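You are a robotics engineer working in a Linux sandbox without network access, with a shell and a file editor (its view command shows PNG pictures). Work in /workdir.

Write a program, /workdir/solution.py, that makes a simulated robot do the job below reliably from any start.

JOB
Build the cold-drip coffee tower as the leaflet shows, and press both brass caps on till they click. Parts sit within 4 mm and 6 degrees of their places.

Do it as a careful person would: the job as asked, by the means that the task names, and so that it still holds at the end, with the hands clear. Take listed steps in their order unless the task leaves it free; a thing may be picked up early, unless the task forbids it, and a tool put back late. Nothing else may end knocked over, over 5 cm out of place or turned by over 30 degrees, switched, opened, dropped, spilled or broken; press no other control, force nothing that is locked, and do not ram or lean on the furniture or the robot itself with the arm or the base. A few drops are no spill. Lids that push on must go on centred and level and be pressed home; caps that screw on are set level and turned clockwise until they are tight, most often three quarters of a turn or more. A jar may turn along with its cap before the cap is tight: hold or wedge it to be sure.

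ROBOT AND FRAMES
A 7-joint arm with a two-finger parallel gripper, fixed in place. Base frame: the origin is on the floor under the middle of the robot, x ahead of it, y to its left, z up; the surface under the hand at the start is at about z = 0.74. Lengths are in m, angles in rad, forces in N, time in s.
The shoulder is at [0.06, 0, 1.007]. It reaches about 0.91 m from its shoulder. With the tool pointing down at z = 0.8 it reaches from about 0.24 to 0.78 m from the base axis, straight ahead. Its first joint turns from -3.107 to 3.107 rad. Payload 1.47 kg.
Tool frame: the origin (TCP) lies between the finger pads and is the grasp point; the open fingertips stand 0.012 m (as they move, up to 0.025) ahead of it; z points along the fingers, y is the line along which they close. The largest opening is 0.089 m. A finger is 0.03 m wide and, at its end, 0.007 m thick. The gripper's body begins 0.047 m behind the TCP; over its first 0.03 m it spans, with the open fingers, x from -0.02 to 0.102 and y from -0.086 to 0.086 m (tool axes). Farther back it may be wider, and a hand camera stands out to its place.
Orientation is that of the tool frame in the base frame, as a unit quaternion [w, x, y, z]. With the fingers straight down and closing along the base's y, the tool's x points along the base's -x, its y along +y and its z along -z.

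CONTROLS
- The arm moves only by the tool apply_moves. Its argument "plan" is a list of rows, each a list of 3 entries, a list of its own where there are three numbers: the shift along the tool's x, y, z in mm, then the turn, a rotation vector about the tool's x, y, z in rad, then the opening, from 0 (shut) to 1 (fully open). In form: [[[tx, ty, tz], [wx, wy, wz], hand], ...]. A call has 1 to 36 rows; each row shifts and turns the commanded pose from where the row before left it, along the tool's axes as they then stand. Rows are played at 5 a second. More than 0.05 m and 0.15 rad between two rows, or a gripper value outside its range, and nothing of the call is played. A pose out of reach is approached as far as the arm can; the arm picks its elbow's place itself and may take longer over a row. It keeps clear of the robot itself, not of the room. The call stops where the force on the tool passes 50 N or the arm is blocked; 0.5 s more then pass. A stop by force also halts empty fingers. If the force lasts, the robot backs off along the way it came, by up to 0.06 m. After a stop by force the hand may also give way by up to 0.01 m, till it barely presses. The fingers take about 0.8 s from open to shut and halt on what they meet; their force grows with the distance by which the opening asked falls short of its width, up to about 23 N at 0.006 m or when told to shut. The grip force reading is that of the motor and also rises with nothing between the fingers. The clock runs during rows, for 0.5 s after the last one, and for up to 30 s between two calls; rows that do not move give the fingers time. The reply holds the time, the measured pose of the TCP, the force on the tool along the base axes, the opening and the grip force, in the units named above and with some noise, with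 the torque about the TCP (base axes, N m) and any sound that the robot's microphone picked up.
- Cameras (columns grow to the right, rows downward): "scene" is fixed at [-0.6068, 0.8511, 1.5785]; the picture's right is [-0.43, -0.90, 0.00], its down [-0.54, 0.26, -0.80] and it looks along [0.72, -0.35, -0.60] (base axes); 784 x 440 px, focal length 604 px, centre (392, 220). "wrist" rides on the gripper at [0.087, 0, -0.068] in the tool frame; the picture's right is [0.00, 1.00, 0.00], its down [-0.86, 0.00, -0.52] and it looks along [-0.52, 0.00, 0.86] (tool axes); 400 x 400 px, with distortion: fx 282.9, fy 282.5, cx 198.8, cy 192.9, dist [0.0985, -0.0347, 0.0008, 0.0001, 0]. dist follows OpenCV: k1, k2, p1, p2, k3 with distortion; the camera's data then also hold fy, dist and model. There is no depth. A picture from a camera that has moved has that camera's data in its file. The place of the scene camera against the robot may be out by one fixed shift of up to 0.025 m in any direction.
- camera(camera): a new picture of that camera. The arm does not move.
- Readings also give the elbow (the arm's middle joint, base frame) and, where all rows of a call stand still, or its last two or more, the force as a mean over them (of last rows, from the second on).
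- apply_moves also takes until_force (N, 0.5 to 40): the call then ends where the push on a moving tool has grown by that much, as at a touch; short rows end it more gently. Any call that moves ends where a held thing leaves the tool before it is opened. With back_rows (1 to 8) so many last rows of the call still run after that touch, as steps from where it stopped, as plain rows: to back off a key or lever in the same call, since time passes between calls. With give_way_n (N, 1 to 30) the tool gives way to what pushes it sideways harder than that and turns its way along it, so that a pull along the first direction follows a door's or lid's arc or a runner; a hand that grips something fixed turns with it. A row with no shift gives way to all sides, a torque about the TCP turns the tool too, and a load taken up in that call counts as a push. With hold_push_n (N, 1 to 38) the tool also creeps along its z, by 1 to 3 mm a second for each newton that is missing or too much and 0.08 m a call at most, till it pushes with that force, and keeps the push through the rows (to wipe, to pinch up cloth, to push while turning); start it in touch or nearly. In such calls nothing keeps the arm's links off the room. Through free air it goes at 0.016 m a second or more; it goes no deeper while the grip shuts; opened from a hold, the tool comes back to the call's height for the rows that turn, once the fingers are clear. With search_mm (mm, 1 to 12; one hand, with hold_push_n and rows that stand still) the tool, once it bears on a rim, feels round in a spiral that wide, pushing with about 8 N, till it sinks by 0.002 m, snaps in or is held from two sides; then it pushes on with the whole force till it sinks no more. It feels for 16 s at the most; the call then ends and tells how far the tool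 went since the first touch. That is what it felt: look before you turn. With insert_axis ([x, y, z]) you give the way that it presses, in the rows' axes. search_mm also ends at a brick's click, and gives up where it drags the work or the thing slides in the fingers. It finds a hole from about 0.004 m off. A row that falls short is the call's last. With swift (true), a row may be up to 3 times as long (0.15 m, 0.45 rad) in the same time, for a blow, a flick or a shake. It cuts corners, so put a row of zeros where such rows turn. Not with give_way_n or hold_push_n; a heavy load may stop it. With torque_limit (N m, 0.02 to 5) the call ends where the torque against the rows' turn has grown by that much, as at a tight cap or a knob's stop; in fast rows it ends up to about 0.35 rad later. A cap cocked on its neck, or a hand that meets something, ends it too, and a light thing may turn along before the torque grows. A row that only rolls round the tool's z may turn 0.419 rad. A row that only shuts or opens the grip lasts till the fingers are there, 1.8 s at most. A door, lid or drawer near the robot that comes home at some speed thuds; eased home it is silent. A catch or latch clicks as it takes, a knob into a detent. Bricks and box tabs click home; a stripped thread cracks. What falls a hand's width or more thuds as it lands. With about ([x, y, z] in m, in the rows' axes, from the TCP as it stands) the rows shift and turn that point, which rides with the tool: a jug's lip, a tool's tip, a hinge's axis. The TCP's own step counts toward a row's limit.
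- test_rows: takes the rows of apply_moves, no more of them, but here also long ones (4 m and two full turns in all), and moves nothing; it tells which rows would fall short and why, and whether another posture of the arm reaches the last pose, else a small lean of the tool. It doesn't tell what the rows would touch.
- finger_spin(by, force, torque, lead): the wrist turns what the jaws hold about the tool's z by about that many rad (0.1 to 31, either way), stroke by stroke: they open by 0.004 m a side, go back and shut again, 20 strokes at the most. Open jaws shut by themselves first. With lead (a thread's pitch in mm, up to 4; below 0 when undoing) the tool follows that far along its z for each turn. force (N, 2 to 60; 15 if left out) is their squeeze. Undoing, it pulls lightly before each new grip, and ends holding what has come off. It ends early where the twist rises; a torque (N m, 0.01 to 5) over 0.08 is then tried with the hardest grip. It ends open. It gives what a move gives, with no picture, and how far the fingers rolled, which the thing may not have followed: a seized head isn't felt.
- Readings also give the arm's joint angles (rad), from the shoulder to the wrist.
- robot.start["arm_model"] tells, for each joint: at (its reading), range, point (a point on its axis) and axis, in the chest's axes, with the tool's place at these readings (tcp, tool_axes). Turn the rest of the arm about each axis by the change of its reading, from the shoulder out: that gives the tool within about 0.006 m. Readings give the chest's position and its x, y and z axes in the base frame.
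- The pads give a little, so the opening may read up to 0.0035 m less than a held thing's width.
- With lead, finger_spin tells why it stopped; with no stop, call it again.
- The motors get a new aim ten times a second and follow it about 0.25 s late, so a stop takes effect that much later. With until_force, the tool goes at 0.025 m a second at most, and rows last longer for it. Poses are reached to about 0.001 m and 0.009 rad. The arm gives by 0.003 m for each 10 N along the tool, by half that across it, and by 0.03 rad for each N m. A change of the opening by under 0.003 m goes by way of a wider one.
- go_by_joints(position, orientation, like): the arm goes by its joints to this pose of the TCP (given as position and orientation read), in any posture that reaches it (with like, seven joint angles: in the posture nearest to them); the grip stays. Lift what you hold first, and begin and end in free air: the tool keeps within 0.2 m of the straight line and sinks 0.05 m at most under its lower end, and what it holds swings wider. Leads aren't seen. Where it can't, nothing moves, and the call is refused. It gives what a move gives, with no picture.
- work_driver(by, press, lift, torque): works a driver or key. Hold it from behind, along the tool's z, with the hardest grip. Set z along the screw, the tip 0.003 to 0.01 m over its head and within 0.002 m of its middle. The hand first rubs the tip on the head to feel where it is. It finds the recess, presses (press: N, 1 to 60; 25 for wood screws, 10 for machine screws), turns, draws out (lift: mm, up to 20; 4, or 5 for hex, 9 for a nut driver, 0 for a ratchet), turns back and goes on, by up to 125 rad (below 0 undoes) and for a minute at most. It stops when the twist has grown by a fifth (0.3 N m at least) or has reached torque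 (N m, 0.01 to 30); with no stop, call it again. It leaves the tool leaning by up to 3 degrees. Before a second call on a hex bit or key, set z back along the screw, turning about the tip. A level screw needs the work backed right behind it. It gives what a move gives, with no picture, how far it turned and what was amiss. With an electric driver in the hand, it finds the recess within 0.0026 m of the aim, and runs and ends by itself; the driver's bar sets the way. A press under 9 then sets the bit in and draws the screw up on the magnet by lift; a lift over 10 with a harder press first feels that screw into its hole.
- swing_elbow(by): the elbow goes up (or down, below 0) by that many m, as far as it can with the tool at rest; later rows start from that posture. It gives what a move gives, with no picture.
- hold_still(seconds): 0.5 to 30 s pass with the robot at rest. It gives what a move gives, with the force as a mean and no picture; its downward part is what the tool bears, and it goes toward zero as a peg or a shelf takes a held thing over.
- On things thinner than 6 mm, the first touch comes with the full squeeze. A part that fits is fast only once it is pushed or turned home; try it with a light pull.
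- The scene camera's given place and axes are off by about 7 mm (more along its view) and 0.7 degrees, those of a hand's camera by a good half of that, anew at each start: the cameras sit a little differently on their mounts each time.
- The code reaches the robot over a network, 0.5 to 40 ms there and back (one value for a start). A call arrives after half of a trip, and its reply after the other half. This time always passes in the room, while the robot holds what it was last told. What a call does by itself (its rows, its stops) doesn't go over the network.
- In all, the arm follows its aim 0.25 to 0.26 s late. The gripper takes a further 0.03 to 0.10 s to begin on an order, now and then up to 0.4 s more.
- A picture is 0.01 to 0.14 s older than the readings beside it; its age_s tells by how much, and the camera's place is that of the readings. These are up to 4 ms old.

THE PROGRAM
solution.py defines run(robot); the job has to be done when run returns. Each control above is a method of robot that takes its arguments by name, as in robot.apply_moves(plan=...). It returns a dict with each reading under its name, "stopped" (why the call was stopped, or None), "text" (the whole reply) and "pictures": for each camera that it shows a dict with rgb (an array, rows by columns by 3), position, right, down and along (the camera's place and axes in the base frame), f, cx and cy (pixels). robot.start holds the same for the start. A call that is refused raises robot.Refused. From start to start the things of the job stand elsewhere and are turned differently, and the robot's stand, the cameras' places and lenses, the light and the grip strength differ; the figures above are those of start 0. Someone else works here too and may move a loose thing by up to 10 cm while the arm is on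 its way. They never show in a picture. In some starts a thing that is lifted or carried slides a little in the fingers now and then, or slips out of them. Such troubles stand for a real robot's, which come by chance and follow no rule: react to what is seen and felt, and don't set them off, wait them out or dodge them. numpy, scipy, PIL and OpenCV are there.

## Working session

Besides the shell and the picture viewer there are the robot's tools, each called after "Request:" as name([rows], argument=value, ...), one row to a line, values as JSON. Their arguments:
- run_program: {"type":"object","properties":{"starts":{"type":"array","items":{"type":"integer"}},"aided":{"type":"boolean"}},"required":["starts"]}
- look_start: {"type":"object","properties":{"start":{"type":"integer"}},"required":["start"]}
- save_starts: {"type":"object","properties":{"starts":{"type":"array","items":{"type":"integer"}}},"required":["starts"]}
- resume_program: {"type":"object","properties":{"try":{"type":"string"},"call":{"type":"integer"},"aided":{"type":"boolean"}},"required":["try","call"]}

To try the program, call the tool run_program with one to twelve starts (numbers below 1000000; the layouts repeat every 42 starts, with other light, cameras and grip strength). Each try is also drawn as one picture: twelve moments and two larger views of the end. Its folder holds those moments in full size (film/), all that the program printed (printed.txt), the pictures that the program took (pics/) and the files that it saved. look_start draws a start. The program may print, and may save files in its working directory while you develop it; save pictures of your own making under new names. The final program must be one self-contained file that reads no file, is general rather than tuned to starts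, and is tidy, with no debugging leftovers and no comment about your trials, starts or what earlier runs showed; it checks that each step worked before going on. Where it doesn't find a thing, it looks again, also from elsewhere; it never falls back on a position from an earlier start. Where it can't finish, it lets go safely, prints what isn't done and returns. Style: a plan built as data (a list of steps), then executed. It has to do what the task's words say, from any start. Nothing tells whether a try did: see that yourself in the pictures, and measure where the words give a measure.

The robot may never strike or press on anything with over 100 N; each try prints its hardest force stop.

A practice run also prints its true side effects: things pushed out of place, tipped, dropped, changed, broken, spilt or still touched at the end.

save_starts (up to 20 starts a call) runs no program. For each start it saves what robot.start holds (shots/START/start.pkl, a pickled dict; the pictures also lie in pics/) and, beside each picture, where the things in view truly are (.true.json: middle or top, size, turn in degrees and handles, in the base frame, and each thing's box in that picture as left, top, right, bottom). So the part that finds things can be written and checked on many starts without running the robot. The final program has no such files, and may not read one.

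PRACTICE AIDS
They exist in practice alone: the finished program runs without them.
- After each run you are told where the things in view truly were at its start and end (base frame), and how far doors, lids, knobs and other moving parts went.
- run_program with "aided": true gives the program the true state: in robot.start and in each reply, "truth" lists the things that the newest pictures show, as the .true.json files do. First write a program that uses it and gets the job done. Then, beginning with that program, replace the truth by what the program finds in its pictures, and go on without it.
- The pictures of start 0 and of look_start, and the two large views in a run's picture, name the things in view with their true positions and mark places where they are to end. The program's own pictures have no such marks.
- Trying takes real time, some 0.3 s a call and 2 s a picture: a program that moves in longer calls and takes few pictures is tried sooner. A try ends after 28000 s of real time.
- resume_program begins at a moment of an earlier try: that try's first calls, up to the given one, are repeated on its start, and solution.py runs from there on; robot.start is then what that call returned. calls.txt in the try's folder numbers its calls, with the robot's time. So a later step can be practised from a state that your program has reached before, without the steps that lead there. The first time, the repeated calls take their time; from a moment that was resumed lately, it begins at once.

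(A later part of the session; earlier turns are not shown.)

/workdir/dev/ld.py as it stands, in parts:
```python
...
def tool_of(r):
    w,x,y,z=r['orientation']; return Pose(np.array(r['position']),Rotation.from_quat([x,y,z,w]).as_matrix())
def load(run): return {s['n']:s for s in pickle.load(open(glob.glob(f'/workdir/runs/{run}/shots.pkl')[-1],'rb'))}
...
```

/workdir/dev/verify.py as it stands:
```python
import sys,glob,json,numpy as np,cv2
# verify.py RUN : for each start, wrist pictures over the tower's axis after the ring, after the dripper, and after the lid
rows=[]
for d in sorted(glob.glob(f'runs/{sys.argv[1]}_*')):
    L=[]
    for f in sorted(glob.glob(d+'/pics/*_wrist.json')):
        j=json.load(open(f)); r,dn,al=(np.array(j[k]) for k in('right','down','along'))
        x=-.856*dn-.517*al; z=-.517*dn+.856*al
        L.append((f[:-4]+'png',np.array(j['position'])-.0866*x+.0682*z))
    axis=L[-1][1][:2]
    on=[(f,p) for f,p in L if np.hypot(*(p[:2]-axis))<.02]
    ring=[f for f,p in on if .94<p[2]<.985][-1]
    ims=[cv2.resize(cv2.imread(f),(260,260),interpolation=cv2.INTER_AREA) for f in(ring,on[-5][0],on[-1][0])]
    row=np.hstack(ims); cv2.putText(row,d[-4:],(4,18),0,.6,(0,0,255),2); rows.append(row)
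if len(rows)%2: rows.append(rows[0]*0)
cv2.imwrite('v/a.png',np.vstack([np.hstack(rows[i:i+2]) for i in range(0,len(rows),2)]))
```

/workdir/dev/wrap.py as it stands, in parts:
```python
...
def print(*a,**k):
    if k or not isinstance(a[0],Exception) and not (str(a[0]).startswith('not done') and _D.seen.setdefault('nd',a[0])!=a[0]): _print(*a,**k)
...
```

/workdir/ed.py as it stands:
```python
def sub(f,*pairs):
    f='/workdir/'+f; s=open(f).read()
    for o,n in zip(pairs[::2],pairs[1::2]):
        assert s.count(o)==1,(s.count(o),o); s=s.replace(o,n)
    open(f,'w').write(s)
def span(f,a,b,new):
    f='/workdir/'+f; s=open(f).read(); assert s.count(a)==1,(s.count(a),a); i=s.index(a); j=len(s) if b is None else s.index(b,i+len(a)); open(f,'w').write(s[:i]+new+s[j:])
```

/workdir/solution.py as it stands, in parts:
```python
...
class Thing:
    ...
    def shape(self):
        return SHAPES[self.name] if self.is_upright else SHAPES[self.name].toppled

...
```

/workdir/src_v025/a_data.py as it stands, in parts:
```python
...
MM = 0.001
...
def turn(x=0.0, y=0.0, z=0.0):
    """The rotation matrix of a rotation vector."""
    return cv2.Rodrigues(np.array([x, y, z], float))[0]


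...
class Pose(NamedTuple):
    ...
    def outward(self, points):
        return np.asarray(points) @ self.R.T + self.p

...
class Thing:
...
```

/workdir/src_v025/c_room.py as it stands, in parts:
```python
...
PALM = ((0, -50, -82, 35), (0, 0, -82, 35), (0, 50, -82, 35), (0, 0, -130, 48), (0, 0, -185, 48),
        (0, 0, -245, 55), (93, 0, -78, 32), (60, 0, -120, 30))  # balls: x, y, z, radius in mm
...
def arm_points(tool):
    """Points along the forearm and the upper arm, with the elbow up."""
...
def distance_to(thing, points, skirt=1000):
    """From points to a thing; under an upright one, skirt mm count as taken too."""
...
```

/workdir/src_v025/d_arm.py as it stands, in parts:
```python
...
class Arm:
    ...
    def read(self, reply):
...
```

Request:
run_program(starts=[2010,2011,2012,2013,2014,2015,2016,2017,2018,2019,2020,2021], aided=false)

```text
start 2010: the program ran to its end; ended at 511 s after 296 calls; force stops 0; side effects: none; picture: runs/027_start2010/film.png
truly, at the start (base frame, m): tower base middle [0.362, 0.429, 0.764], turned -36.0 degrees; coffee beaker middle [0.099, 0.441, 0.781], turned -44.0 degrees; dark post middle [0.415, 0.217, 0.809], turned -51.0 degrees; pale post middle [0.493, 0.28, 0.8], turned -51.0 degrees; dark post middle [0.454, 0.248, 0.809], turned -51.0 degrees; pale post middle [0.532, 0.311, 0.8], turned -51.0 degrees; dark shelf middle [0.157, 0.537, 0.759], turned -52.0 degrees; pale shelf middle [0.23, 0.593, 0.759], turned -52.0 degrees; grounds cup middle [0.17, 0.4, 0.769], turned -46.0 degrees; mesh filter middle [0.37, 0.161, 0.756], turned 6.0 degrees; drip ring middle [0.22, 0.315, 0.75], turned 74.0 degrees; brass dripper middle [0.514, 0.448, 0.76], turned 140.0 degrees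; water flask middle [0.467, 0.505, 0.779], turned -54.0 degrees; flask lid middle [0.026, 0.494, 0.755], turned 13.0 degrees; brass cap middle [0.549, 0.37, 0.75], turned 118.0 degrees; brass cap middle [0.317, 0.308, 0.75], turned 126.0 degrees
truly, at the end (base frame, m): tower base middle [0.362, 0.429, 0.764], turned -36.0 degrees; coffee beaker middle [0.362, 0.428, 0.798], turned -81.0 degrees; dark post middle [0.415, 0.389, 0.826], turned -37.0 degrees; pale post middle [0.308, 0.468, 0.916], turned -18.0 degrees; dark post middle [0.309, 0.468, 0.826], turned -17.0 degrees; pale post middle [0.415, 0.389, 0.916], turned -68.0 degrees; dark shelf middle [0.362, 0.429, 0.859], turned 144.0 degrees; pale shelf middle [0.361, 0.428, 0.951], turned 144.0 degrees; grounds cup middle [0.361, 0.429, 0.874], turned -62.0 degrees; drip ring middle [0.362, 0.429, 0.903], turned 67.0 degrees; brass dripper middle [0.361, 0.428, 0.955], turned 33.0 degrees; water flask middle [0.361, 0.428, 0.998], turned -50.0 degrees; flask lid middle [0.361, 0.429, 1.042], turned 46.0 degrees; brass cap middle [0.308, 0.468, 0.966], turned 91.0 degrees; brass cap middle [0.415, 0.389, 0.966], turned -121.0 degrees

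start 2011: the program ran to its end; ended at 505 s after 295 calls; force stops 0; side effects: none; picture: runs/027_start2011/film.png
truly, at the start (base frame, m): tower base middle [0.386, 0.458, 0.764], turned 33.0 degrees; coffee beaker middle [0.095, 0.452, 0.781], turned -40.0 degrees; dark post middle [0.484, 0.23, 0.809], turned -45.0 degrees; pale post middle [0.555, 0.301, 0.8], turned -45.0 degrees; dark post middle [0.52, 0.265, 0.809], turned -45.0 degrees; pale post middle [0.59, 0.336, 0.8], turned -45.0 degrees; dark shelf middle [0.208, 0.596, 0.759], turned -61.0 degrees; pale shelf middle [0.27, 0.629, 0.759], turned 119.0 degrees; grounds cup middle [0.187, 0.433, 0.769], turned -57.0 degrees; mesh filter middle [0.425, 0.094, 0.756], turned -164.0 degrees; drip ring middle [0.262, 0.317, 0.75], turned 54.0 degrees; brass dripper middle [0.356, 0.217, 0.76], turned -4.0 degrees; water flask middle [0.529, 0.415, 0.779], turned 45.0 degrees; flask lid middle [0.05, 0.526, 0.755], turned -45.0 degrees; brass cap middle [0.383, 0.309, 0.75], turned 89.0 degrees; brass cap middle [0.481, 0.33, 0.75], turned 74.0 degrees
truly, at the end (base frame, m): tower base middle [0.386, 0.458, 0.764], turned 33.0 degrees; coffee beaker middle [0.387, 0.458, 0.798], turned -77.0 degrees; dark post middle [0.331, 0.422, 0.826], turned -22.0 degrees; pale post middle [0.441, 0.494, 0.916], turned -51.0 degrees; dark post middle [0.441, 0.494, 0.826], turned -95.0 degrees; pale post middle [0.331, 0.422, 0.916], turned -101.0 degrees; dark shelf middle [0.386, 0.458, 0.859], turned 34.0 degrees; pale shelf middle [0.387, 0.458, 0.951], turned -147.0 degrees; grounds cup middle [0.386, 0.459, 0.874], turned -73.0 degrees; drip ring middle [0.386, 0.459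, 0.903], turned 18.0 degrees; brass dripper middle [0.387, 0.458, 0.955], turned 9.0 degrees; water flask middle [0.386, 0.458, 0.998], turned 169.0 degrees; flask lid middle [0.386, 0.457, 1.042], turned -81.0 degrees; brass cap middle [0.441, 0.494, 0.966], turned 153.0 degrees; brass cap middle [0.331, 0.422, 0.966], turned -152.0 degrees

start 2012: the program ran to its end; ended at 557 s after 316 calls; force stops 0; side effects: none; picture: runs/027_start2012/film.png
truly, at the start (base frame, m): tower base middle [0.479, 0.051, 0.764], turned -87.0 degrees; coffee beaker middle [0.395, 0.224, 0.781], turned 36.0 degrees; dark post middle [0.431, -0.203, 0.809], turned -85.0 degrees; pale post middle [0.531, -0.195, 0.8], turned -85.0 degrees; dark post middle [0.481, -0.199, 0.809], turned -85.0 degrees; pale post middle [0.581, -0.191, 0.8], turned -85.0 degrees; dark shelf middle [0.446, 0.318, 0.757], turned -10.0 degrees; pale shelf middle [0.611, 0.17, 0.755], turned 93.0 degrees; grounds cup middle [0.345, 0.14, 0.769], turned -90.0 degrees; mesh filter middle [0.36, 0.072, 0.756], turned 178.0 degrees; drip ring middle [0.325, -0.025, 0.75], turned 126.0 degrees; brass dripper middle [0.338, -0.2, 0.76], turned 142.0 degrees; water flask middle [0.424, -0.111, 0.779], turned 62.0 degrees; flask lid middle [0.306, 0.328, 0.755], turned 38.0 degrees; brass cap middle [0.307, 0.053, 0.75], turned -70.0 degrees; brass cap middle [0.324, -0.119, 0.75], turned 154.0 degrees
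truly, at the end (base frame, m): tower base middle [0.479, 0.051, 0.764], turned -87.0 degrees; coffee beaker middle [0.479, 0.052, 0.798], turned 9.0 degrees; dark post middle [0.483, -0.015, 0.826], turned -72.0 degrees; pale post middle [0.476, 0.117, 0.916], turned -82.0 degrees; dark post middle [0.475, 0.117, 0.826], turned -52.0 degrees; pale post middle [0.483, -0.015, 0.916], turned 178.0 degrees; dark shelf middle [0.48, 0.051, 0.859], turned 93.0 degrees; pale shelf middle [0.479, 0.051, 0.951], turned 93.0 degrees; grounds cup middle [0.479, 0.051, 0.874], turned -118.0 degrees; drip ring middle [0.479, 0.05, 0.903], turned 49.0 degrees; brass dripper middle [0.48, 0.052, 0.955], turned 156.0 degrees; water flask middle [0.479, 0.052, 0.998], turned 135.0 degrees; flask lid middle [0.479, 0.051, 1.042], turned 15.0 degrees; brass cap middle [0.483, -0.015, 0.966], turned -96.0 degrees; brass cap middle [0.476, 0.117, 0.966], turned -143.0 degrees
the flask lid is not where it was

start 2013: the program ran to its end; ended at 507 s after 303 calls; force stops 0; side effects: none; picture: runs/027_start2013/film.png
truly, at the start (base frame, m): tower base middle [0.374, 0.47, 0.764], turned 65.0 degrees; coffee beaker middle [0.187, 0.523, 0.781], turned 133.0 degrees; dark post middle [0.52, 0.265, 0.809], turned -45.0 degrees; pale post middle [0.59, 0.336, 0.8], turned -45.0 degrees; dark post middle [0.555, 0.301, 0.809], turned -45.0 degrees; pale post middle [0.626, 0.371, 0.8], turned -45.0 degrees; dark shelf middle [0.216, 0.615, 0.759], turned -43.0 degrees; pale shelf middle [0.278, 0.683, 0.759], turned -43.0 degrees; grounds cup middle [0.386, 0.277, 0.769], turned -125.0 degrees; mesh filter middle [0.182, 0.419, 0.756], turned -48.0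 degrees; drip ring middle [0.468, 0.337, 0.75], turned -124.0 degrees; brass dripper middle [0.28, 0.341, 0.76], turned 143.0 degrees; water flask middle [0.559, 0.424, 0.779], turned -45.0 degrees; flask lid middle [0.091, 0.566, 0.755], turned -46.0 degrees; brass cap middle [0.468, 0.172, 0.75], turned -89.0 degrees; brass cap middle [0.477, 0.226, 0.75], turned 139.0 degrees
truly, at the end (base frame, m): tower base middle [0.374, 0.47, 0.764], turned 65.0 degrees; coffee beaker middle [0.374, 0.469, 0.798], turned 108.0 degrees; dark post middle [0.346, 0.41, 0.826], turned -19.0 degrees; pale post middle [0.402, 0.529, 0.916], turned -60.0 degrees; dark post middle [0.402, 0.529, 0.826], turned 20.0 degrees; pale post middle [0.346, 0.41, 0.916], turned -104.0 degrees; dark shelf middle [0.374, 0.47, 0.859], turned 65.0 degrees; pale shelf middle [0.374, 0.47, 0.951], turned 65.0 degrees; grounds cup middle [0.374, 0.471, 0.874], turned -109.0 degrees; drip ring middle [0.375, 0.472, 0.903], turned -108.0 degrees; brass dripper middle [0.374, 0.471, 0.955], turned 8.0 degrees; water flask middle [0.374, 0.471, 0.998], turned -130.0 degrees; flask lid middle [0.374, 0.471, 1.042], turned -21.0 degrees; brass cap middle [0.346, 0.41, 0.966], turned -58.0 degrees; brass cap middle [0.402, 0.529, 0.966], turned 163.0 degrees

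start 2014: the program ran to its end; ended at 500 s after 295 calls; force stops 0; side effects: none; picture: runs/027_start2014/film.png
truly, at the start (base frame, m): tower base middle [0.379, 0.526, 0.764], turned 138.0 degrees; coffee beaker middle [0.1, 0.515, 0.781], turned 135.0 degrees; dark post middle [0.501, 0.292, 0.809], turned -46.0 degrees; pale post middle [0.573, 0.362, 0.8], turned -46.0 degrees; dark post middle [0.537, 0.327, 0.809], turned -46.0 degrees; pale post middle [0.609, 0.396, 0.8], turned -46.0 degrees; dark shelf middle [0.17, 0.633, 0.759], turned -29.0 degrees; pale shelf middle [0.26, 0.796, 0.753], turned -131.0 degrees; grounds cup middle [0.168, 0.44, 0.769], turned -35.0 degrees; mesh filter middle [0.263, 0.422, 0.756], turned -132.0 degrees; drip ring middle [0.301, 0.351, 0.75], turned 122.0 degrees; brass dripper middle [0.403, 0.309, 0.76], turned -145.0 degrees; water flask middle [0.666, 0.448, 0.777], turned -84.0 degrees; flask lid middle [0.034, 0.565, 0.755], turned -28.0 degrees; brass cap middle [0.235, 0.483, 0.75], turned 161.0 degrees; brass cap middle [0.238, 0.323, 0.75], turned -38.0 degrees
truly, at the end (base frame, m): tower base middle [0.379, 0.526, 0.764], turned 138.0 degrees; coffee beaker middle [0.381, 0.527, 0.798], turned 103.0 degrees; dark post middle [0.428, 0.482, 0.826], turned -18.0 degrees; pale post middle [0.33, 0.57, 0.916], turned -18.0 degrees; dark post middle [0.33, 0.57, 0.826], turned -8.0 degrees; pale post middle [0.428, 0.482, 0.916], turned -38.0 degrees; dark shelf middle [0.379, 0.526, 0.859], turned -43.0 degrees; pale shelf middle [0.379, 0.526, 0.951], turned -42.0 degrees; grounds cup middle [0.38, 0.526, 0.874], turned -57.0 degrees; drip ring middle [0.38, 0.526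, 0.903], turned 120.0 degrees; brass dripper middle [0.379, 0.526, 0.955], turned -127.0 degrees; water flask middle [0.38, 0.526, 0.998], turned -66.0 degrees; flask lid middle [0.38, 0.527, 1.042], turned -1.0 degrees; brass cap middle [0.428, 0.482, 0.966], turned 119.0 degrees; brass cap middle [0.33, 0.57, 0.966], turned -30.0 degrees

start 2015: the program ran to its end; ended at 523 s after 295 calls; force stops 0; side effects: none; picture: runs/027_start2015/film.png
truly, at the start (base frame, m): tower base middle [0.451, 0.463, 0.764], turned -41.0 degrees; coffee beaker middle [0.271, 0.451, 0.781], turned -30.0 degrees; dark post middle [0.607, 0.257, 0.809], turned -38.0 degrees; pale post middle [0.669, 0.336, 0.8], turned -38.0 degrees; dark post middle [0.638, 0.296, 0.809], turned -38.0 degrees; pale post middle [0.7, 0.375, 0.8], turned -38.0 degrees; dark shelf middle [0.297, 0.589, 0.759], turned -47.0 degrees; pale shelf middle [0.376, 0.685, 0.759], turned 117.0 degrees; grounds cup middle [0.492, 0.187, 0.769], turned -57.0 degrees; mesh filter middle [0.334, 0.346, 0.756], turned -36.0 degrees; drip ring middle [0.459, 0.281, 0.75], turned -40.0 degrees; brass dripper middle [0.565, 0.53, 0.76], turned 127.0 degrees; water flask middle [0.607, 0.471, 0.779], turned -47.0 degrees; flask lid middle [0.213, 0.519, 0.755], turned -58.0 degrees; brass cap middle [0.395, 0.375, 0.75], turned 44.0 degrees; brass cap middle [0.538, 0.305, 0.75], turned -116.0 degrees
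truly, at the end (base frame, m): tower base middle [0.451, 0.463, 0.764], turned -41.0 degrees; coffee beaker middle [0.45, 0.463, 0.798], turned -41.0 degrees; dark post middle [0.501, 0.42, 0.826], turned -29.0 degrees; pale post middle [0.401, 0.506, 0.916], turned -29.0 degrees; dark post middle [0.401, 0.506, 0.826], turned -9.0 degrees; pale post middle [0.5, 0.42, 0.916], turned -29.0 degrees; dark shelf middle [0.451, 0.464, 0.859], turned 139.0 degrees; pale shelf middle [0.451, 0.462, 0.951], turned 139.0 degrees; grounds cup middle [0.451, 0.464, 0.874], turned -39.0 degrees; drip ring middle [0.451, 0.465, 0.903], turned -30.0 degrees; brass dripper middle [0.451, 0.462, 0.955], turned -173.0 degrees; water flask middle [0.451, 0.462, 0.998], turned -57.0 degrees; flask lid middle [0.452, 0.462, 1.042], turned -70.0 degrees; brass cap middle [0.501, 0.42, 0.966], turned -177.0 degrees; brass cap middle [0.401, 0.506, 0.966], turned -127.0 degrees

start 2016: the program ran to its end; ended at 563 s after 320 calls; force stops 0; side effects: none; picture: runs/027_start2016/film.png
truly, at the start (base frame, m): tower base middle [0.281, 0.453, 0.764], turned -40.0 degrees; coffee beaker middle [0.083, 0.475, 0.781], turned -44.0 degrees; dark post middle [0.515, 0.3, 0.809], turned -34.0 degrees; pale post middle [0.571, 0.383, 0.8], turned -34.0 degrees; dark post middle [0.543, 0.342, 0.809], turned -34.0 degrees; pale post middle [0.599, 0.424, 0.8], turned -34.0 degrees; dark shelf middle [0.153, 0.625, 0.759], turned -49.0 degrees; pale shelf middle [0.217, 0.7, 0.759], turned -34.0 degrees; grounds cup middle [0.135, 0.404, 0.769], turned -21.0 degrees; mesh filter middle [0.224, 0.35, 0.756], turned -35.0 degrees; drip ring middle [0.28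, 0.273, 0.75], turned -130.0 degrees; brass dripper middle [0.431, 0.366, 0.76], turned 9.0 degrees; water flask middle [0.463, 0.458, 0.779], turned -58.0 degrees; flask lid middle [0.004, 0.536, 0.755], turned 5.0 degrees; brass cap middle [0.326, 0.234, 0.75], turned -54.0 degrees; brass cap middle [0.465, 0.253, 0.75], turned -96.0 degrees
truly, at the end (base frame, m): tower base middle [0.281, 0.453, 0.764], turned -40.0 degrees; coffee beaker middle [0.281, 0.453, 0.798], turned -64.0 degrees; dark post middle [0.331, 0.41, 0.826], turned -15.0 degrees; pale post middle [0.231, 0.495, 0.916], turned -34.0 degrees; dark post middle [0.231, 0.496, 0.826], turned -5.0 degrees; pale post middle [0.331, 0.41, 0.916], turned -135.0 degrees; dark shelf middle [0.281, 0.454, 0.859], turned 139.0 degrees; pale shelf middle [0.281, 0.453, 0.951], turned 140.0 degrees; grounds cup middle [0.282, 0.453, 0.874], turned -52.0 degrees; drip ring middle [0.282, 0.453, 0.903], turned -110.0 degrees; brass dripper middle [0.282, 0.453, 0.955], turned 24.0 degrees; water flask middle [0.282, 0.454, 0.998], turned 31.0 degrees; flask lid middle [0.282, 0.454, 1.042], turned 74.0 degrees; brass cap middle [0.231, 0.495, 0.966], turned -15.0 degrees; brass cap middle [0.331, 0.41, 0.966], turned -76.0 degrees
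the dripper is not where it was

start 2017: the program ran to its end; ended at 598 s after 341 calls; force stops 0; side effects: none; picture: runs/027_start2017/film.png
truly, at the start (base frame, m): tower base middle [0.353, 0.431, 0.764], turned -51.0 degrees; coffee beaker middle [0.17, 0.471, 0.781], turned 49.0 degrees; dark post middle [0.47, 0.201, 0.809], turned -45.0 degrees; pale post middle [0.54, 0.272, 0.8], turned -45.0 degrees; dark post middle [0.505, 0.236, 0.809], turned -45.0 degrees; pale post middle [0.575, 0.307, 0.8], turned -45.0 degrees; dark shelf middle [0.2, 0.56, 0.759], turned -42.0 degrees; pale shelf middle [0.262, 0.628, 0.759], turned -42.0 degrees; grounds cup middle [0.226, 0.385, 0.769], turned -63.0 degrees; mesh filter middle [0.415, 0.137, 0.756], turned 132.0 degrees; drip ring middle [0.3, 0.259, 0.75], turned -33.0 degrees; brass dripper middle [0.486, 0.31, 0.76], turned 138.0 degrees; water flask middle [0.5, 0.47, 0.779], turned 71.0 degrees; flask lid middle [0.082, 0.528, 0.755], turned -12.0 degrees; brass cap middle [0.368, 0.187, 0.75], turned 70.0 degrees; brass cap middle [0.383, 0.246, 0.75], turned 15.0 degrees
truly, at the end (base frame, m): tower base middle [0.415, 0.428, 0.764], turned -53.0 degrees; coffee beaker middle [0.415, 0.428, 0.798], turned 13.0 degrees; dark post middle [0.455, 0.375, 0.826], turned -31.0 degrees; pale post middle [0.375, 0.481, 0.916], turned -48.0 degrees; dark post middle [0.375, 0.481, 0.826], turned -18.0 degrees; pale post middle [0.455, 0.375, 0.916], turned -108.0 degrees; dark shelf middle [0.415, 0.429, 0.859], turned 127.0 degrees; pale shelf middle [0.415, 0.428, 0.951], turned 127.0 degrees; grounds cup middle [0.416, 0.429, 0.874], turned -87.0 degrees; drip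 ring middle [0.416, 0.429, 0.903], turned -33.0 degrees; brass dripper middle [0.415, 0.429, 0.955], turned -125.0 degrees; water flask middle [0.415, 0.429, 0.998], turned 88.0 degrees; flask lid middle [0.416, 0.43, 1.042], turned 8.0 degrees; brass cap middle [0.375, 0.481, 0.966], turned 87.0 degrees; brass cap middle [0.455, 0.375, 0.966], turned 42.0 degrees
the tower is not as it was

start 2018: the program ran to its end; ended at 527 s after 299 calls; force stops 0; side effects: none; picture: runs/027_start2018/film.png
truly, at the start (base frame, m): tower base middle [0.343, 0.435, 0.764], turned -45.0 degrees; coffee beaker middle [0.121, 0.459, 0.781], turned -37.0 degrees; dark post middle [0.453, 0.259, 0.809], turned -45.0 degrees; pale post middle [0.523, 0.33, 0.8], turned -45.0 degrees; dark post middle [0.488, 0.294, 0.809], turned -45.0 degrees; pale post middle [0.558, 0.366, 0.8], turned -45.0 degrees; dark shelf middle [0.183, 0.581, 0.759], turned -26.0 degrees; pale shelf middle [0.287, 0.645, 0.758], turned 129.0 degrees; grounds cup middle [0.214, 0.285, 0.769], turned 141.0 degrees; mesh filter middle [0.408, 0.31, 0.756], turned 134.0 degrees; drip ring middle [0.32, 0.2, 0.75], turned 35.0 degrees; brass dripper middle [0.299, 0.314, 0.76], turned -39.0 degrees; water flask middle [0.444, 0.155, 0.779], turned 35.0 degrees; flask lid middle [0.043, 0.51, 0.755], turned 79.0 degrees; brass cap middle [0.236, 0.413, 0.75], turned 148.0 degrees; brass cap middle [0.371, 0.116, 0.75], turned -84.0 degrees
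truly, at the end (base frame, m): tower base middle [0.343, 0.435, 0.764], turned -45.0 degrees; coffee beaker middle [0.342, 0.435, 0.798], turned -62.0 degrees; dark post middle [0.39, 0.388, 0.826], turned -30.0 degrees; pale post middle [0.296, 0.481, 0.916], turned -40.0 degrees; dark post middle [0.296, 0.482, 0.826], turned -9.0 degrees; pale post middle [0.39, 0.388, 0.916], turned -139.0 degrees; dark shelf middle [0.343, 0.435, 0.859], turned 135.0 degrees; pale shelf middle [0.343, 0.435, 0.951], turned -45.0 degrees; grounds cup middle [0.343, 0.435, 0.874], turned 136.0 degrees; drip ring middle [0.342, 0.435, 0.903], turned 50.0 degrees; brass dripper middle [0.344, 0.434, 0.955], turned -174.0 degrees; water flask middle [0.344, 0.435, 0.998], turned 20.0 degrees; flask lid middle [0.343, 0.435, 1.042], turned 104.0 degrees; brass cap middle [0.39, 0.388, 0.966], turned -17.0 degrees; brass cap middle [0.296, 0.481, 0.966], turned -100.0 degrees

start 2019: the program ran to its end; ended at 523 s after 299 calls; force stops 0; side effects: none; picture: runs/027_start2019/film.png
truly, at the start (base frame, m): tower base middle [0.401, 0.431, 0.764], turned -52.0 degrees; coffee beaker middle [0.185, 0.446, 0.781], turned -51.0 degrees; dark post middle [0.555, 0.23, 0.809], turned -45.0 degrees; pale post middle [0.626, 0.301, 0.8], turned -45.0 degrees; dark post middle [0.59, 0.265, 0.809], turned -45.0 degrees; pale post middle [0.661, 0.336, 0.8], turned -45.0 degrees; dark shelf middle [0.23, 0.553, 0.759], turned -39.0 degrees; pale shelf middle [0.288, 0.624, 0.759], turned -39.0 degrees; grounds cup middle [0.22, 0.35, 0.769], turned -64.0 degrees; mesh filter middle [0.476, 0.522, 0.756], turned -21.0 degrees; drip ring middle [0.383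, 0.26, 0.75], turned -52.0 degrees; brass dripper middle [0.468, 0.219, 0.76], turned 111.0 degrees; water flask middle [0.591, 0.393, 0.779], turned 113.0 degrees; flask lid middle [0.126, 0.51, 0.755], turned 11.0 degrees; brass cap middle [0.139, 0.395, 0.749], turned -141.0 degrees; brass cap middle [0.605, 0.203, 0.75], turned -167.0 degrees
truly, at the end (base frame, m): tower base middle [0.401, 0.431, 0.764], turned -52.0 degrees; coffee beaker middle [0.401, 0.43, 0.798], turned -73.0 degrees; dark post middle [0.442, 0.379, 0.826], turned -17.0 degrees; pale post middle [0.36, 0.483, 0.916], turned -56.0 degrees; dark post middle [0.36, 0.483, 0.826], turned -16.0 degrees; pale post middle [0.442, 0.379, 0.916], turned -117.0 degrees; dark shelf middle [0.401, 0.432, 0.859], turned 128.0 degrees; pale shelf middle [0.4, 0.431, 0.951], turned 128.0 degrees; grounds cup middle [0.402, 0.433, 0.874], turned -86.0 degrees; drip ring middle [0.402, 0.433, 0.903], turned -33.0 degrees; brass dripper middle [0.399, 0.431, 0.955], turned 129.0 degrees; water flask middle [0.399, 0.431, 0.998], turned -128.0 degrees; flask lid middle [0.398, 0.431, 1.042], turned 19.0 degrees; brass cap middle [0.36, 0.483, 0.966], turned 177.0 degrees; brass cap middle [0.442, 0.379, 0.966], turned -169.0 degrees

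start 2020: the program ran to its end; ended at 591 s after 325 calls; force stops 0; side effects: none; picture: runs/027_start2020/film.png
truly, at the start (base frame, m): tower base middle [0.283, 0.596, 0.764], turned -151.0 degrees; coffee beaker middle [0.039, 0.56, 0.781], turned 116.0 degrees; dark post middle [0.408, 0.367, 0.809], turned -42.0 degrees; pale post middle [0.475, 0.441, 0.8], turned -42.0 degrees; dark post middle [0.441, 0.404, 0.809], turned -42.0 degrees; pale post middle [0.509, 0.478, 0.8], turned -42.0 degrees; dark shelf middle [0.131, 0.743, 0.759], turned -50.0 degrees; pale shelf middle [0.202, 0.801, 0.759], turned -50.0 degrees; grounds cup middle [0.105, 0.505, 0.769], turned -56.0 degrees; mesh filter middle [0.208, 0.448, 0.756], turned 169.0 degrees; drip ring middle [0.264, 0.367, 0.75], turned -155.0 degrees; brass dripper middle [0.382, 0.479, 0.76], turned -90.0 degrees; water flask middle [0.437, 0.535, 0.779], turned -37.0 degrees; flask lid middle [0.087, 0.652, 0.755], turned -75.0 degrees; brass cap middle [0.289, 0.28, 0.75], turned -107.0 degrees; brass cap middle [0.322, 0.437, 0.75], turned -166.0 degrees
truly, at the end (base frame, m): tower base middle [0.283, 0.596, 0.764], turned -151.0 degrees; coffee beaker middle [0.283, 0.597, 0.798], turned 105.0 degrees; pale post middle [0.341, 0.628, 0.916], turned -23.0 degrees; dark post middle [0.225, 0.564, 0.826], turned -23.0 degrees; pale post middle [0.226, 0.564, 0.916], turned -83.0 degrees; dark shelf middle [0.283, 0.597, 0.859], turned -151.0 degrees; pale shelf middle [0.284, 0.596, 0.951], turned -151.0 degrees; grounds cup middle [0.283, 0.597, 0.874], turned -67.0 degrees; drip ring middle [0.284, 0.597, 0.903], turned -145.0 degrees; brass dripper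 middle [0.284, 0.597, 0.955], turned -31.0 degrees; water flask middle [0.284, 0.598, 0.998], turned 92.0 degrees; flask lid middle [0.284, 0.598, 1.042], turned -85.0 degrees; brass cap middle [0.341, 0.628, 0.966], turned -88.0 degrees; brass cap middle [0.225, 0.564, 0.966], turned -167.0 degrees

start 2021: the program ran to its end; ended at 674 s after 372 calls; force stops 0; side effects: none; picture: runs/027_start2021/film.png
truly, at the start (base frame, m): tower base middle [0.494, 0.502, 0.764], turned -61.0 degrees; coffee beaker middle [0.225, 0.533, 0.781], turned -132.0 degrees; dark post middle [0.567, 0.208, 0.809], turned -43.0 degrees; pale post middle [0.634, 0.282, 0.8], turned -43.0 degrees; dark post middle [0.6, 0.245, 0.809], turned -43.0 degrees; pale post middle [0.668, 0.318, 0.8], turned -43.0 degrees; dark shelf middle [0.3, 0.626, 0.759], turned -53.0 degrees; pale shelf middle [0.373, 0.682, 0.759], turned -53.0 degrees; grounds cup middle [0.282, 0.428, 0.769], turned -41.0 degrees; mesh filter middle [0.431, 0.336, 0.756], turned 165.0 degrees; drip ring middle [0.436, 0.207, 0.75], turned -111.0 degrees; brass dripper middle [0.387, 0.422, 0.76], turned 155.0 degrees; water flask middle [0.607, 0.364, 0.779], turned -55.0 degrees; flask lid middle [0.174, 0.468, 0.755], turned 39.0 degrees; brass cap middle [0.524, 0.319, 0.75], turned 126.0 degrees; brass cap middle [0.471, 0.277, 0.75], turned 0.0 degrees
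truly, at the end (base frame, m): tower base middle [0.457, 0.476, 0.764], turned -59.0 degrees; coffee beaker middle [0.458, 0.475, 0.798], turned -150.0 degrees; dark post middle [0.491, 0.419, 0.826], turned -32.0 degrees; pale post middle [0.423, 0.532, 0.916], turned -51.0 degrees; dark post middle [0.423, 0.532, 0.826], turned -21.0 degrees; pale post middle [0.491, 0.419, 0.916], turned -123.0 degrees; dark shelf middle [0.457, 0.477, 0.859], turned 121.0 degrees; pale shelf middle [0.457, 0.476, 0.951], turned -59.0 degrees; grounds cup middle [0.457, 0.477, 0.874], turned -50.0 degrees; drip ring middle [0.458, 0.478, 0.903], turned -90.0 degrees; brass dripper middle [0.457, 0.476, 0.955], turned 5.0 degrees; water flask middle [0.457, 0.477, 0.998], turned 65.0 degrees; flask lid middle [0.457, 0.478, 1.042], turned 39.0 degrees; brass cap middle [0.491, 0.419, 0.966], turned 177.0 degrees; brass cap middle [0.423, 0.532, 0.966], turned 31.0 degrees
the tower is not as it was
the fingers met something beside the pale shelf
the fingers met something beside the pale shelf
```

```bash
cd /workdir && cp solution.py final_v027.py && sed -i 's/(260,260)/(200,200)/' dev/verify.py && python dev/verify.py 027 && python - <<'E'
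import glob,cv2,numpy as np,json
rows=[]
for s in (2017,2021):
    fs=sorted(glob.glob(f'runs/027_start{s}/film/*.png'))
    ims=[]
    for f in fs[1:5]:
        im=cv2.imread(f); h,w=im.shape[:2]
        im=cv2.resize(im[int(h*.2):int(h*.9),int(w*.22):int(w*.78)],(320,224)); cv2.putText(im,f'{s} '+f.split('/')[-1][:-4],(4,18),0,.6,(0,0,255),2); ims.append(im)
    rows.append(np.hstack(ims))
T={int(l.split()[0]):l.split()[1] for l in open('runs/027_start2021/calls.txt')}
ims=[]
for f in sorted(glob.glob('runs/027_start2021/pics/*_wrist.json')):
    j=json.load(open(f)); r,dn,al=(np.array(j[k]) for k in('right','down','along'))
    x=-.856*dn-.517*al; z=-.517*dn+.856*al; p=np.array(j['position'])-.0866*x+.0682*z; n=int(f.split('/')[-1][:3])
    if np.hypot(p[0]-.373,p[1]-.682)<.08 and p[2]<.9:
        print(n,T.get(n),p.round(3),z.round(2)); im=cv2.resize(cv2.imread(f[:-4]+'png'),(320,320)); cv2.putText(im,str(n),(4,18),0,.6,(0,0,255),2); ims.append(im)
rows.append(np.hstack(ims[:4]))
cv2.imwrite('v/b.png',np.vstack(rows))
E
```

```text
267 499.4 [0.378 0.677 0.827] [-0.06  0.21 -0.98]
270 501.9 [0.375 0.679 0.782] [-0.04  0.21 -0.98]
276 511.1 [0.374 0.678 0.809] [-0.06  0.2  -0.98]
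286 529.3 [0.384 0.662 0.833] [-0.05  0.2  -0.98]
289 533.1 [0.386 0.664 0.783] [-0.05  0.2  -0.98]
294 541.3 [0.387 0.666 0.815] [-0.05  0.2  -0.98]
304 557.2 [0.363 0.694 0.829] [ 0.06  0.15 -0.99]
307 561.1 [0.362 0.697 0.776] [ 0.05  0.16 -0.99]
```

View /workdir/v/a.png

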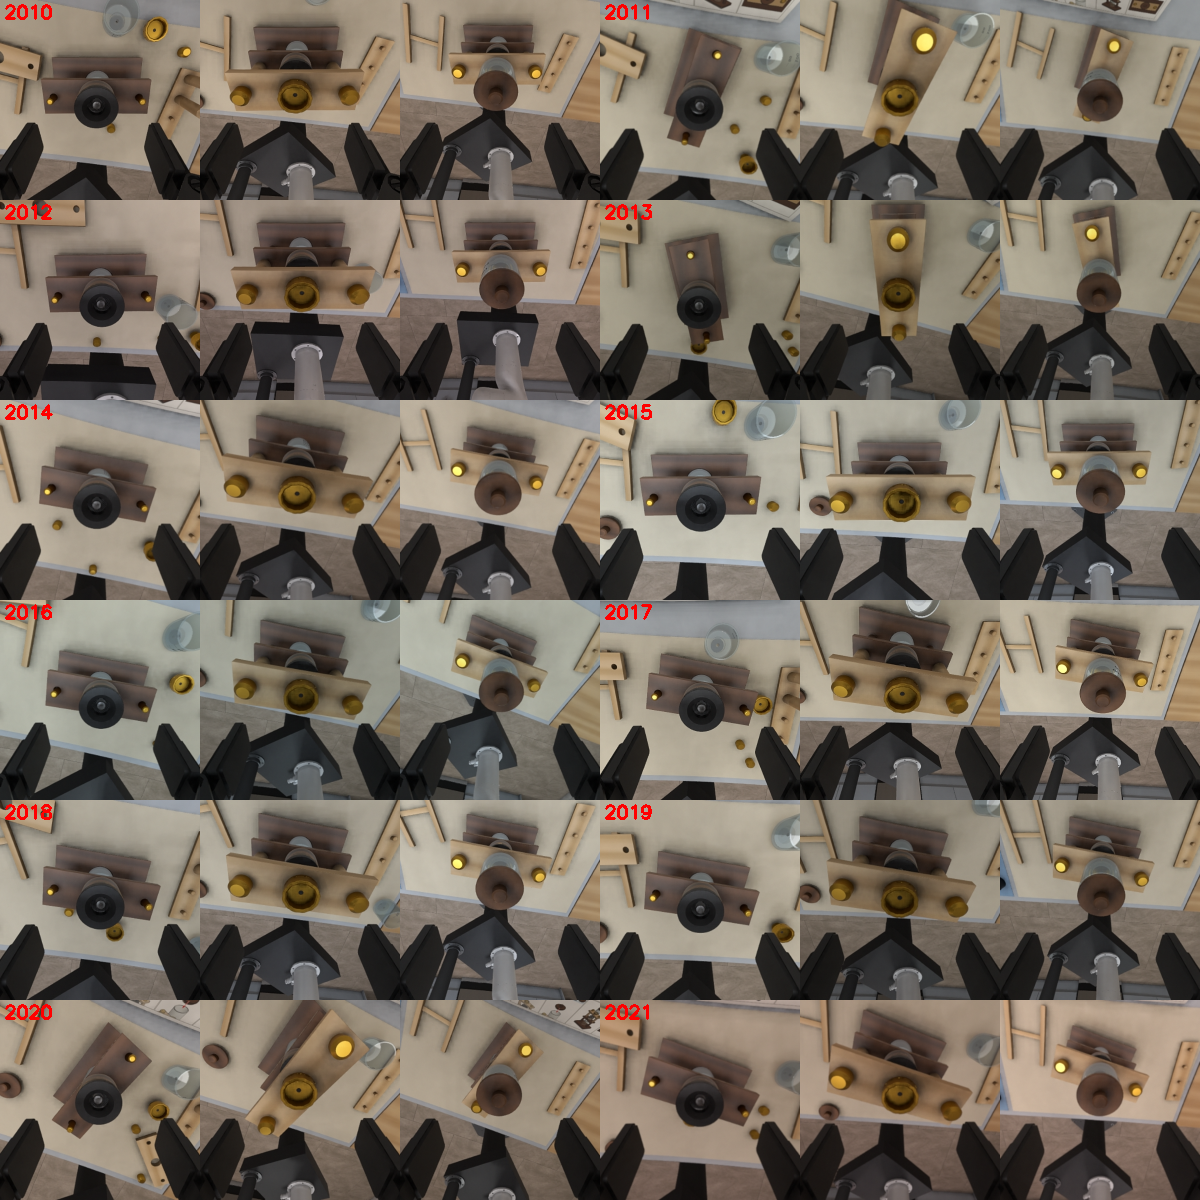

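View /workdir/v/b.png

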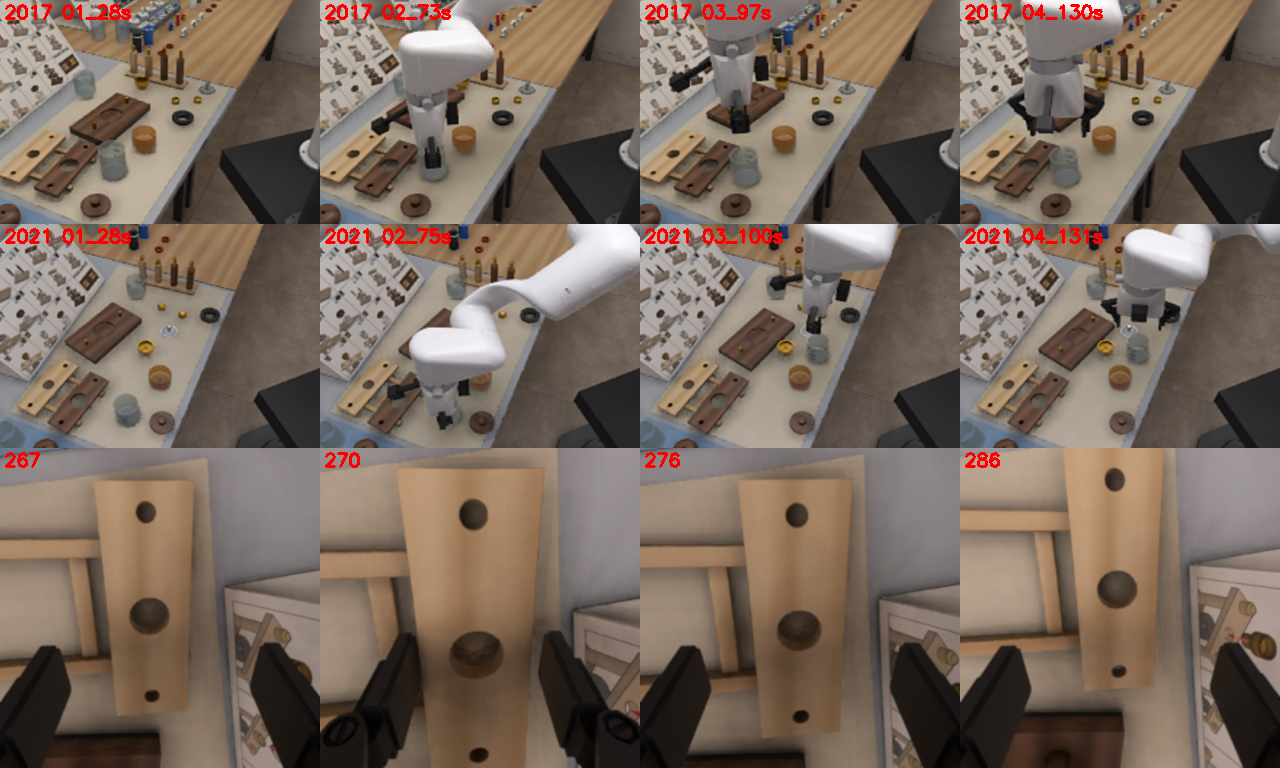

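```bash
cd /workdir && sed -n 264,294p runs/027_start2021/calls.txt | tr '\n' ';' ; cat > solution.py <<'E'
def run(robot):
    print(robot.start["text"][:900])
E
```

```text
264 495.2 s apply_moves;265 495.2 s camera;266 496.5 s apply_moves;267 499.4 s apply_moves;268 499.4 s camera;269 500.6 s apply_moves;270 501.9 s apply_moves;271 503.2 s apply_moves;272 507.4 s apply_moves;273 507.4 s camera;274 509.4 s apply_moves;275 510.4 s apply_moves;276 511.1 s apply_moves;277 515.1 s apply_moves;278 516.2 s apply_moves;279 517.9 s apply_moves;280 519.2 s apply_moves;281 519.2 s camera;282 524.8 s apply_moves;283 524.8 s camera;284 526.4 s apply_moves;285 529.3 s apply_moves;286 529.3 s camera;287 530.4 s apply_moves;288 531.7 s apply_moves;289 533.1 s apply_moves;290 537.6 s apply_moves;291 537.6 s camera;292 539.5 s apply_moves;293 540.6 s apply_moves;294 541.3 s apply_moves;
```

```bash
cd /workdir && python - <<'E'
import glob
L=[l.split() for l in open('runs/027_start2021/calls.txt')]
cams=[int(l[0]) for l in L if l[-1]=='camera']
pics=[int(f.split('/')[-1][:3]) for f in sorted(glob.glob('runs/027_start2021/pics/*_wrist.json'))][1:]
m=dict(zip(pics,cams)); print(len(cams),len(pics),[m[k] for k in (267,270,276,286,289,294)])
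print([' '.join(l) for l in L[m[267]-1:m[276]]])
E
```

```text
98 98 [231, 234, 239, 248, 251, 256]
['231 438.0 s camera', '232 439.3 s apply_moves', '233 442.2 s apply_moves', '234 442.2 s camera', '235 443.8 s apply_moves', '236 444.8 s hold_still', '237 446.4 s apply_moves', '238 447.7 s apply_moves', '239 447.7 s camera']
```

Request:
resume_program(try="027_start2021", call=235)

```text
start 2021: the program ran to its end; ended at 444 s after 0 calls; force stops 0; side effects: cd shelf high is still touched; cd high0 is still touched; picture: runs/028_start2021/film.png
truly, at the start (base frame, m): tower base middle [0.494, 0.502, 0.764], turned -61.0 degrees; coffee beaker middle [0.225, 0.533, 0.781], turned -132.0 degrees; dark post middle [0.567, 0.208, 0.809], turned -43.0 degrees; pale post middle [0.634, 0.282, 0.8], turned -43.0 degrees; dark post middle [0.6, 0.245, 0.809], turned -43.0 degrees; pale post middle [0.668, 0.318, 0.8], turned -43.0 degrees; dark shelf middle [0.3, 0.626, 0.759], turned -53.0 degrees; pale shelf middle [0.373, 0.682, 0.759], turned -53.0 degrees; grounds cup middle [0.282, 0.428, 0.769], turned -41.0 degrees; mesh filter middle [0.431, 0.336, 0.756], turned 165.0 degrees; drip ring middle [0.436, 0.207, 0.75], turned -111.0 degrees; brass dripper middle [0.387, 0.422, 0.76], turned 155.0 degrees; water flask middle [0.607, 0.364, 0.779], turned -55.0 degrees; flask lid middle [0.174, 0.468, 0.755], turned 39.0 degrees; brass cap middle [0.524, 0.319, 0.75], turned 126.0 degrees; brass cap middle [0.471, 0.277, 0.75], turned 0.0 degrees
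truly, at the end (base frame, m): tower base middle [0.457, 0.476, 0.764], turned -59.0 degrees; coffee beaker middle [0.458, 0.475, 0.798], turned -150.0 degrees; dark post middle [0.491, 0.419, 0.826], turned -32.0 degrees; dark post middle [0.423, 0.532, 0.826], turned -21.0 degrees; pale post middle [0.492, 0.419, 0.917], turned -123.0 degrees; dark shelf middle [0.457, 0.477, 0.859], turned 121.0 degrees; pale shelf middle [0.375, 0.684, 0.759], turned -52.0 degrees; grounds cup middle [0.458, 0.478, 0.874], turned -50.0 degrees; mesh filter middle [0.459, 0.478, 0.885], turned -143.0 degrees; drip ring middle [0.458, 0.478, 0.903], turned -91.0 degrees; brass dripper middle [0.387, 0.422, 0.76], turned 155.0 degrees; water flask middle [0.607, 0.364, 0.779], turned -55.0 degrees; flask lid middle [0.174, 0.468, 0.755], turned 39.0 degrees; brass cap middle [0.471, 0.277, 0.75], turned 0.0 degrees; shelf rest middle [0.336, 0.653, 0.747], turned -53.0 degrees; mill barrel middle [0.269, 0.792, 0.776], turned -45.0 degrees
time: 443.8
position: [0.378, 0.681, 0.7832]
orientation: [-0.068, 0.437, 0.893, 0.088]
contact_force: [-0.5, 0.5, -0.1]
wrist_torque: [0.01, -0.02, 0.01]
opening: 0.0614
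gripper_force: 0.3
joint angles: [0.869, 1.216, 0.539, 0.817, -0.417, 1.021, -1.004]
elbow: [0.2258, 0.2377, 1.0657]
joints allow a turn about the tool's z of: [4.363, -2.094]
the forearm leant on something, up to 25 N
chest position: [-0.0004, -0.0003, 1.0071]
chest axes: [[1.0, 0.0, 0.0004], [0.0, 1.0, 0.0004], [-0.0004, -0.0004, 1.0]]
```

```bash
cd /workdir && cp final_v027.py solution.py; grep -l "leant" runs/*/log.txt; grep -h "leant" runs/*/log.txt | cut -c1-220 | head -12; cat > dev/fk.py <<'E'
exec(open('/workdir/dev/ld.py').read())
st=pickle.load(open(sorted(glob.glob('/workdir/shots/*/start.pkl'))[0],'rb')); M=st['arm_model']
def fk(q):
    T=Pose(np.array([0,0,1.007]),np.eye(3)); out=[]
    for j,a in zip(M['joints'],q):
        p,ax=np.array(j['point']),np.array(j['axis']); R=turn(*ax*(a-j['at'])); out.append((T.outward(p),T.R@ax)); T=T@Pose(p-R@p,R)
    return out,T.outward(M['tcp'])
if __name__=='__main__' and not sys.argv[1:]:
    J,t=fk([0.869, 1.216, 0.539, 0.817, -0.417, 1.021, -1.004])
    for p,a in J: print(p*1000,a)
    print(t*1000)
    tool=tool_of(dict(position=[0.378, 0.681, 0.7832],orientation=[-0.068, 0.437, 0.893, 0.088]))
    print(arm_points(tool)*1000)
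    post=Thing('pale post',Pose(np.array([.423,.532,.865]),np.eye(3)))
    print(distance_to(post,arm_points(tool))*1000,[round(1000*float(distance_to(post,p))) for p,a in J])
    print(distance_to(post,tool.outward(np.array(PALM)[:,:3]*MM))*1000)
E
python dev/fk.py
```

```text
Traceback (most recent call last):
  File "/workdir/dev/fk.py", line 9, in <module>
    J,t=fk([0.869, 1.216, 0.539, 0.817, -0.417, 1.021, -1.004])
        ~~^^^^^^^^^^^^^^^^^^^^^^^^^^^^^^^^^^^^^^^^^^^^^^^^^^^^^
  File "/workdir/dev/fk.py", line 5, in fk
    for j,a in zip(M['joints'],q):
                   ~^^^^^^^^^^
KeyError: 'joints'
```

```bash
cd /workdir && ls runs/028_start2021/film | tail -1; python -c "
import cv2,glob
im=cv2.imread(sorted(glob.glob('runs/028_start2021/film/*.png'))[-1]); h,w=im.shape[:2]; print(h,w)
cv2.imwrite('v/a.png',cv2.resize(im[int(h*.1):int(h*.8),int(w*.22):int(w*.72)],None,fx=2,fy=2,interpolation=cv2.INTER_CUBIC))"
```

```text
11_444s.png
400 640
```

View /workdir/v/a.png

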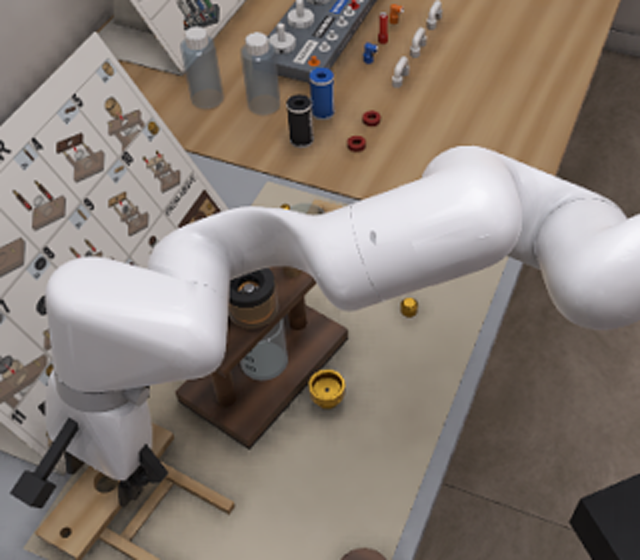

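```bash
cd /workdir && python - <<'E'
import pickle,glob
st=pickle.load(open(sorted(glob.glob('/workdir/shots/*/start.pkl'))[0],'rb')); print(str(st['arm_model'])[:300])
E
sed -i "s/M=st\['arm_model'\]/M=list(st['arm_model'].values())[0]/" dev/fk.py; python dev/fk.py
```

```text
{'at': [1.55404, -0.63181, -0.96761, 1.99805, -0.50841, 1.54043, -2.43439], 'range': [[-3.05433, 3.05433], [-2.02458, 2.05949], [-3.05433, 3.05433], [-0.05236, 3.15905], [-3.05433, 3.05433], [-1.65806, 3.10669], [-3.05433, 3.05433]], 'point': [[0.06, 0.0, 0.0], [0.06, 0.0, 0.0], [0.0571, -0.173, 0.2Traceback (most recent call last):
  File "/workdir/dev/fk.py", line 9, in <module>
    J,t=fk([0.869, 1.216, 0.539, 0.817, -0.417, 1.021, -1.004])
        ~~^^^^^^^^^^^^^^^^^^^^^^^^^^^^^^^^^^^^^^^^^^^^^^^^^^^^^
  File "/workdir/dev/fk.py", line 5, in fk
    for j,a in zip(M['joints'],q):
                   ~^^^^^^^^^^
TypeError: list indices must be integers or slices, not str
```

```bash
cd /workdir && python - <<'E'
from ed import *
sub('dev/fk.py',"M=list(st['arm_model'].values())[0]","M=st['arm_model']","for j,a in zip(M['joints'],q):","for p,ax,at,a in zip(M['point'],M['axis'],M['at'],q):","np.array(j['point']),np.array(j['axis']); R=turn(*ax*(a-j['at']))","np.array(p),np.array(ax); R=turn(*ax*(a-at))")
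E
python dev/fk.py
```

```text
[  60.    0. 1007.] [0. 0. 1.]
[  60.    0. 1007.] [-0.76  0.65  0.  ]
[ 237.33  209.81 1108.76] [0.61 0.72 0.35]
[ 226.85  239.16 1066.54] [-0.77  0.42  0.48]
[ 363.72  557.49 1009.3 ] [ 0.27  0.9  -0.35]
[ 363.72  557.49 1009.3 ] [-0.94  0.33  0.11]
[385.43 648.43 929.04] [-0.04  0.22 -0.98]
[378.75 680.76 782.92]
[[ 352.82  561.96 1011.19]
 [ 326.29  511.05 1022.45]
 [ 299.77  460.14 1033.71]
 [ 273.24  409.23 1044.97]
 [ 246.71  358.32 1056.23]
 [ 220.18  307.41 1067.49]
 [ 193.66  256.5  1078.74]]
[ 83.89 109.09 152.97 204.13 258.37 314.12 370.71] [636, 636, 393, 361, 73, 73, 111]
[118.52 126.61 150.41 116.07 105.65 111.45 214.98 174.48]
```

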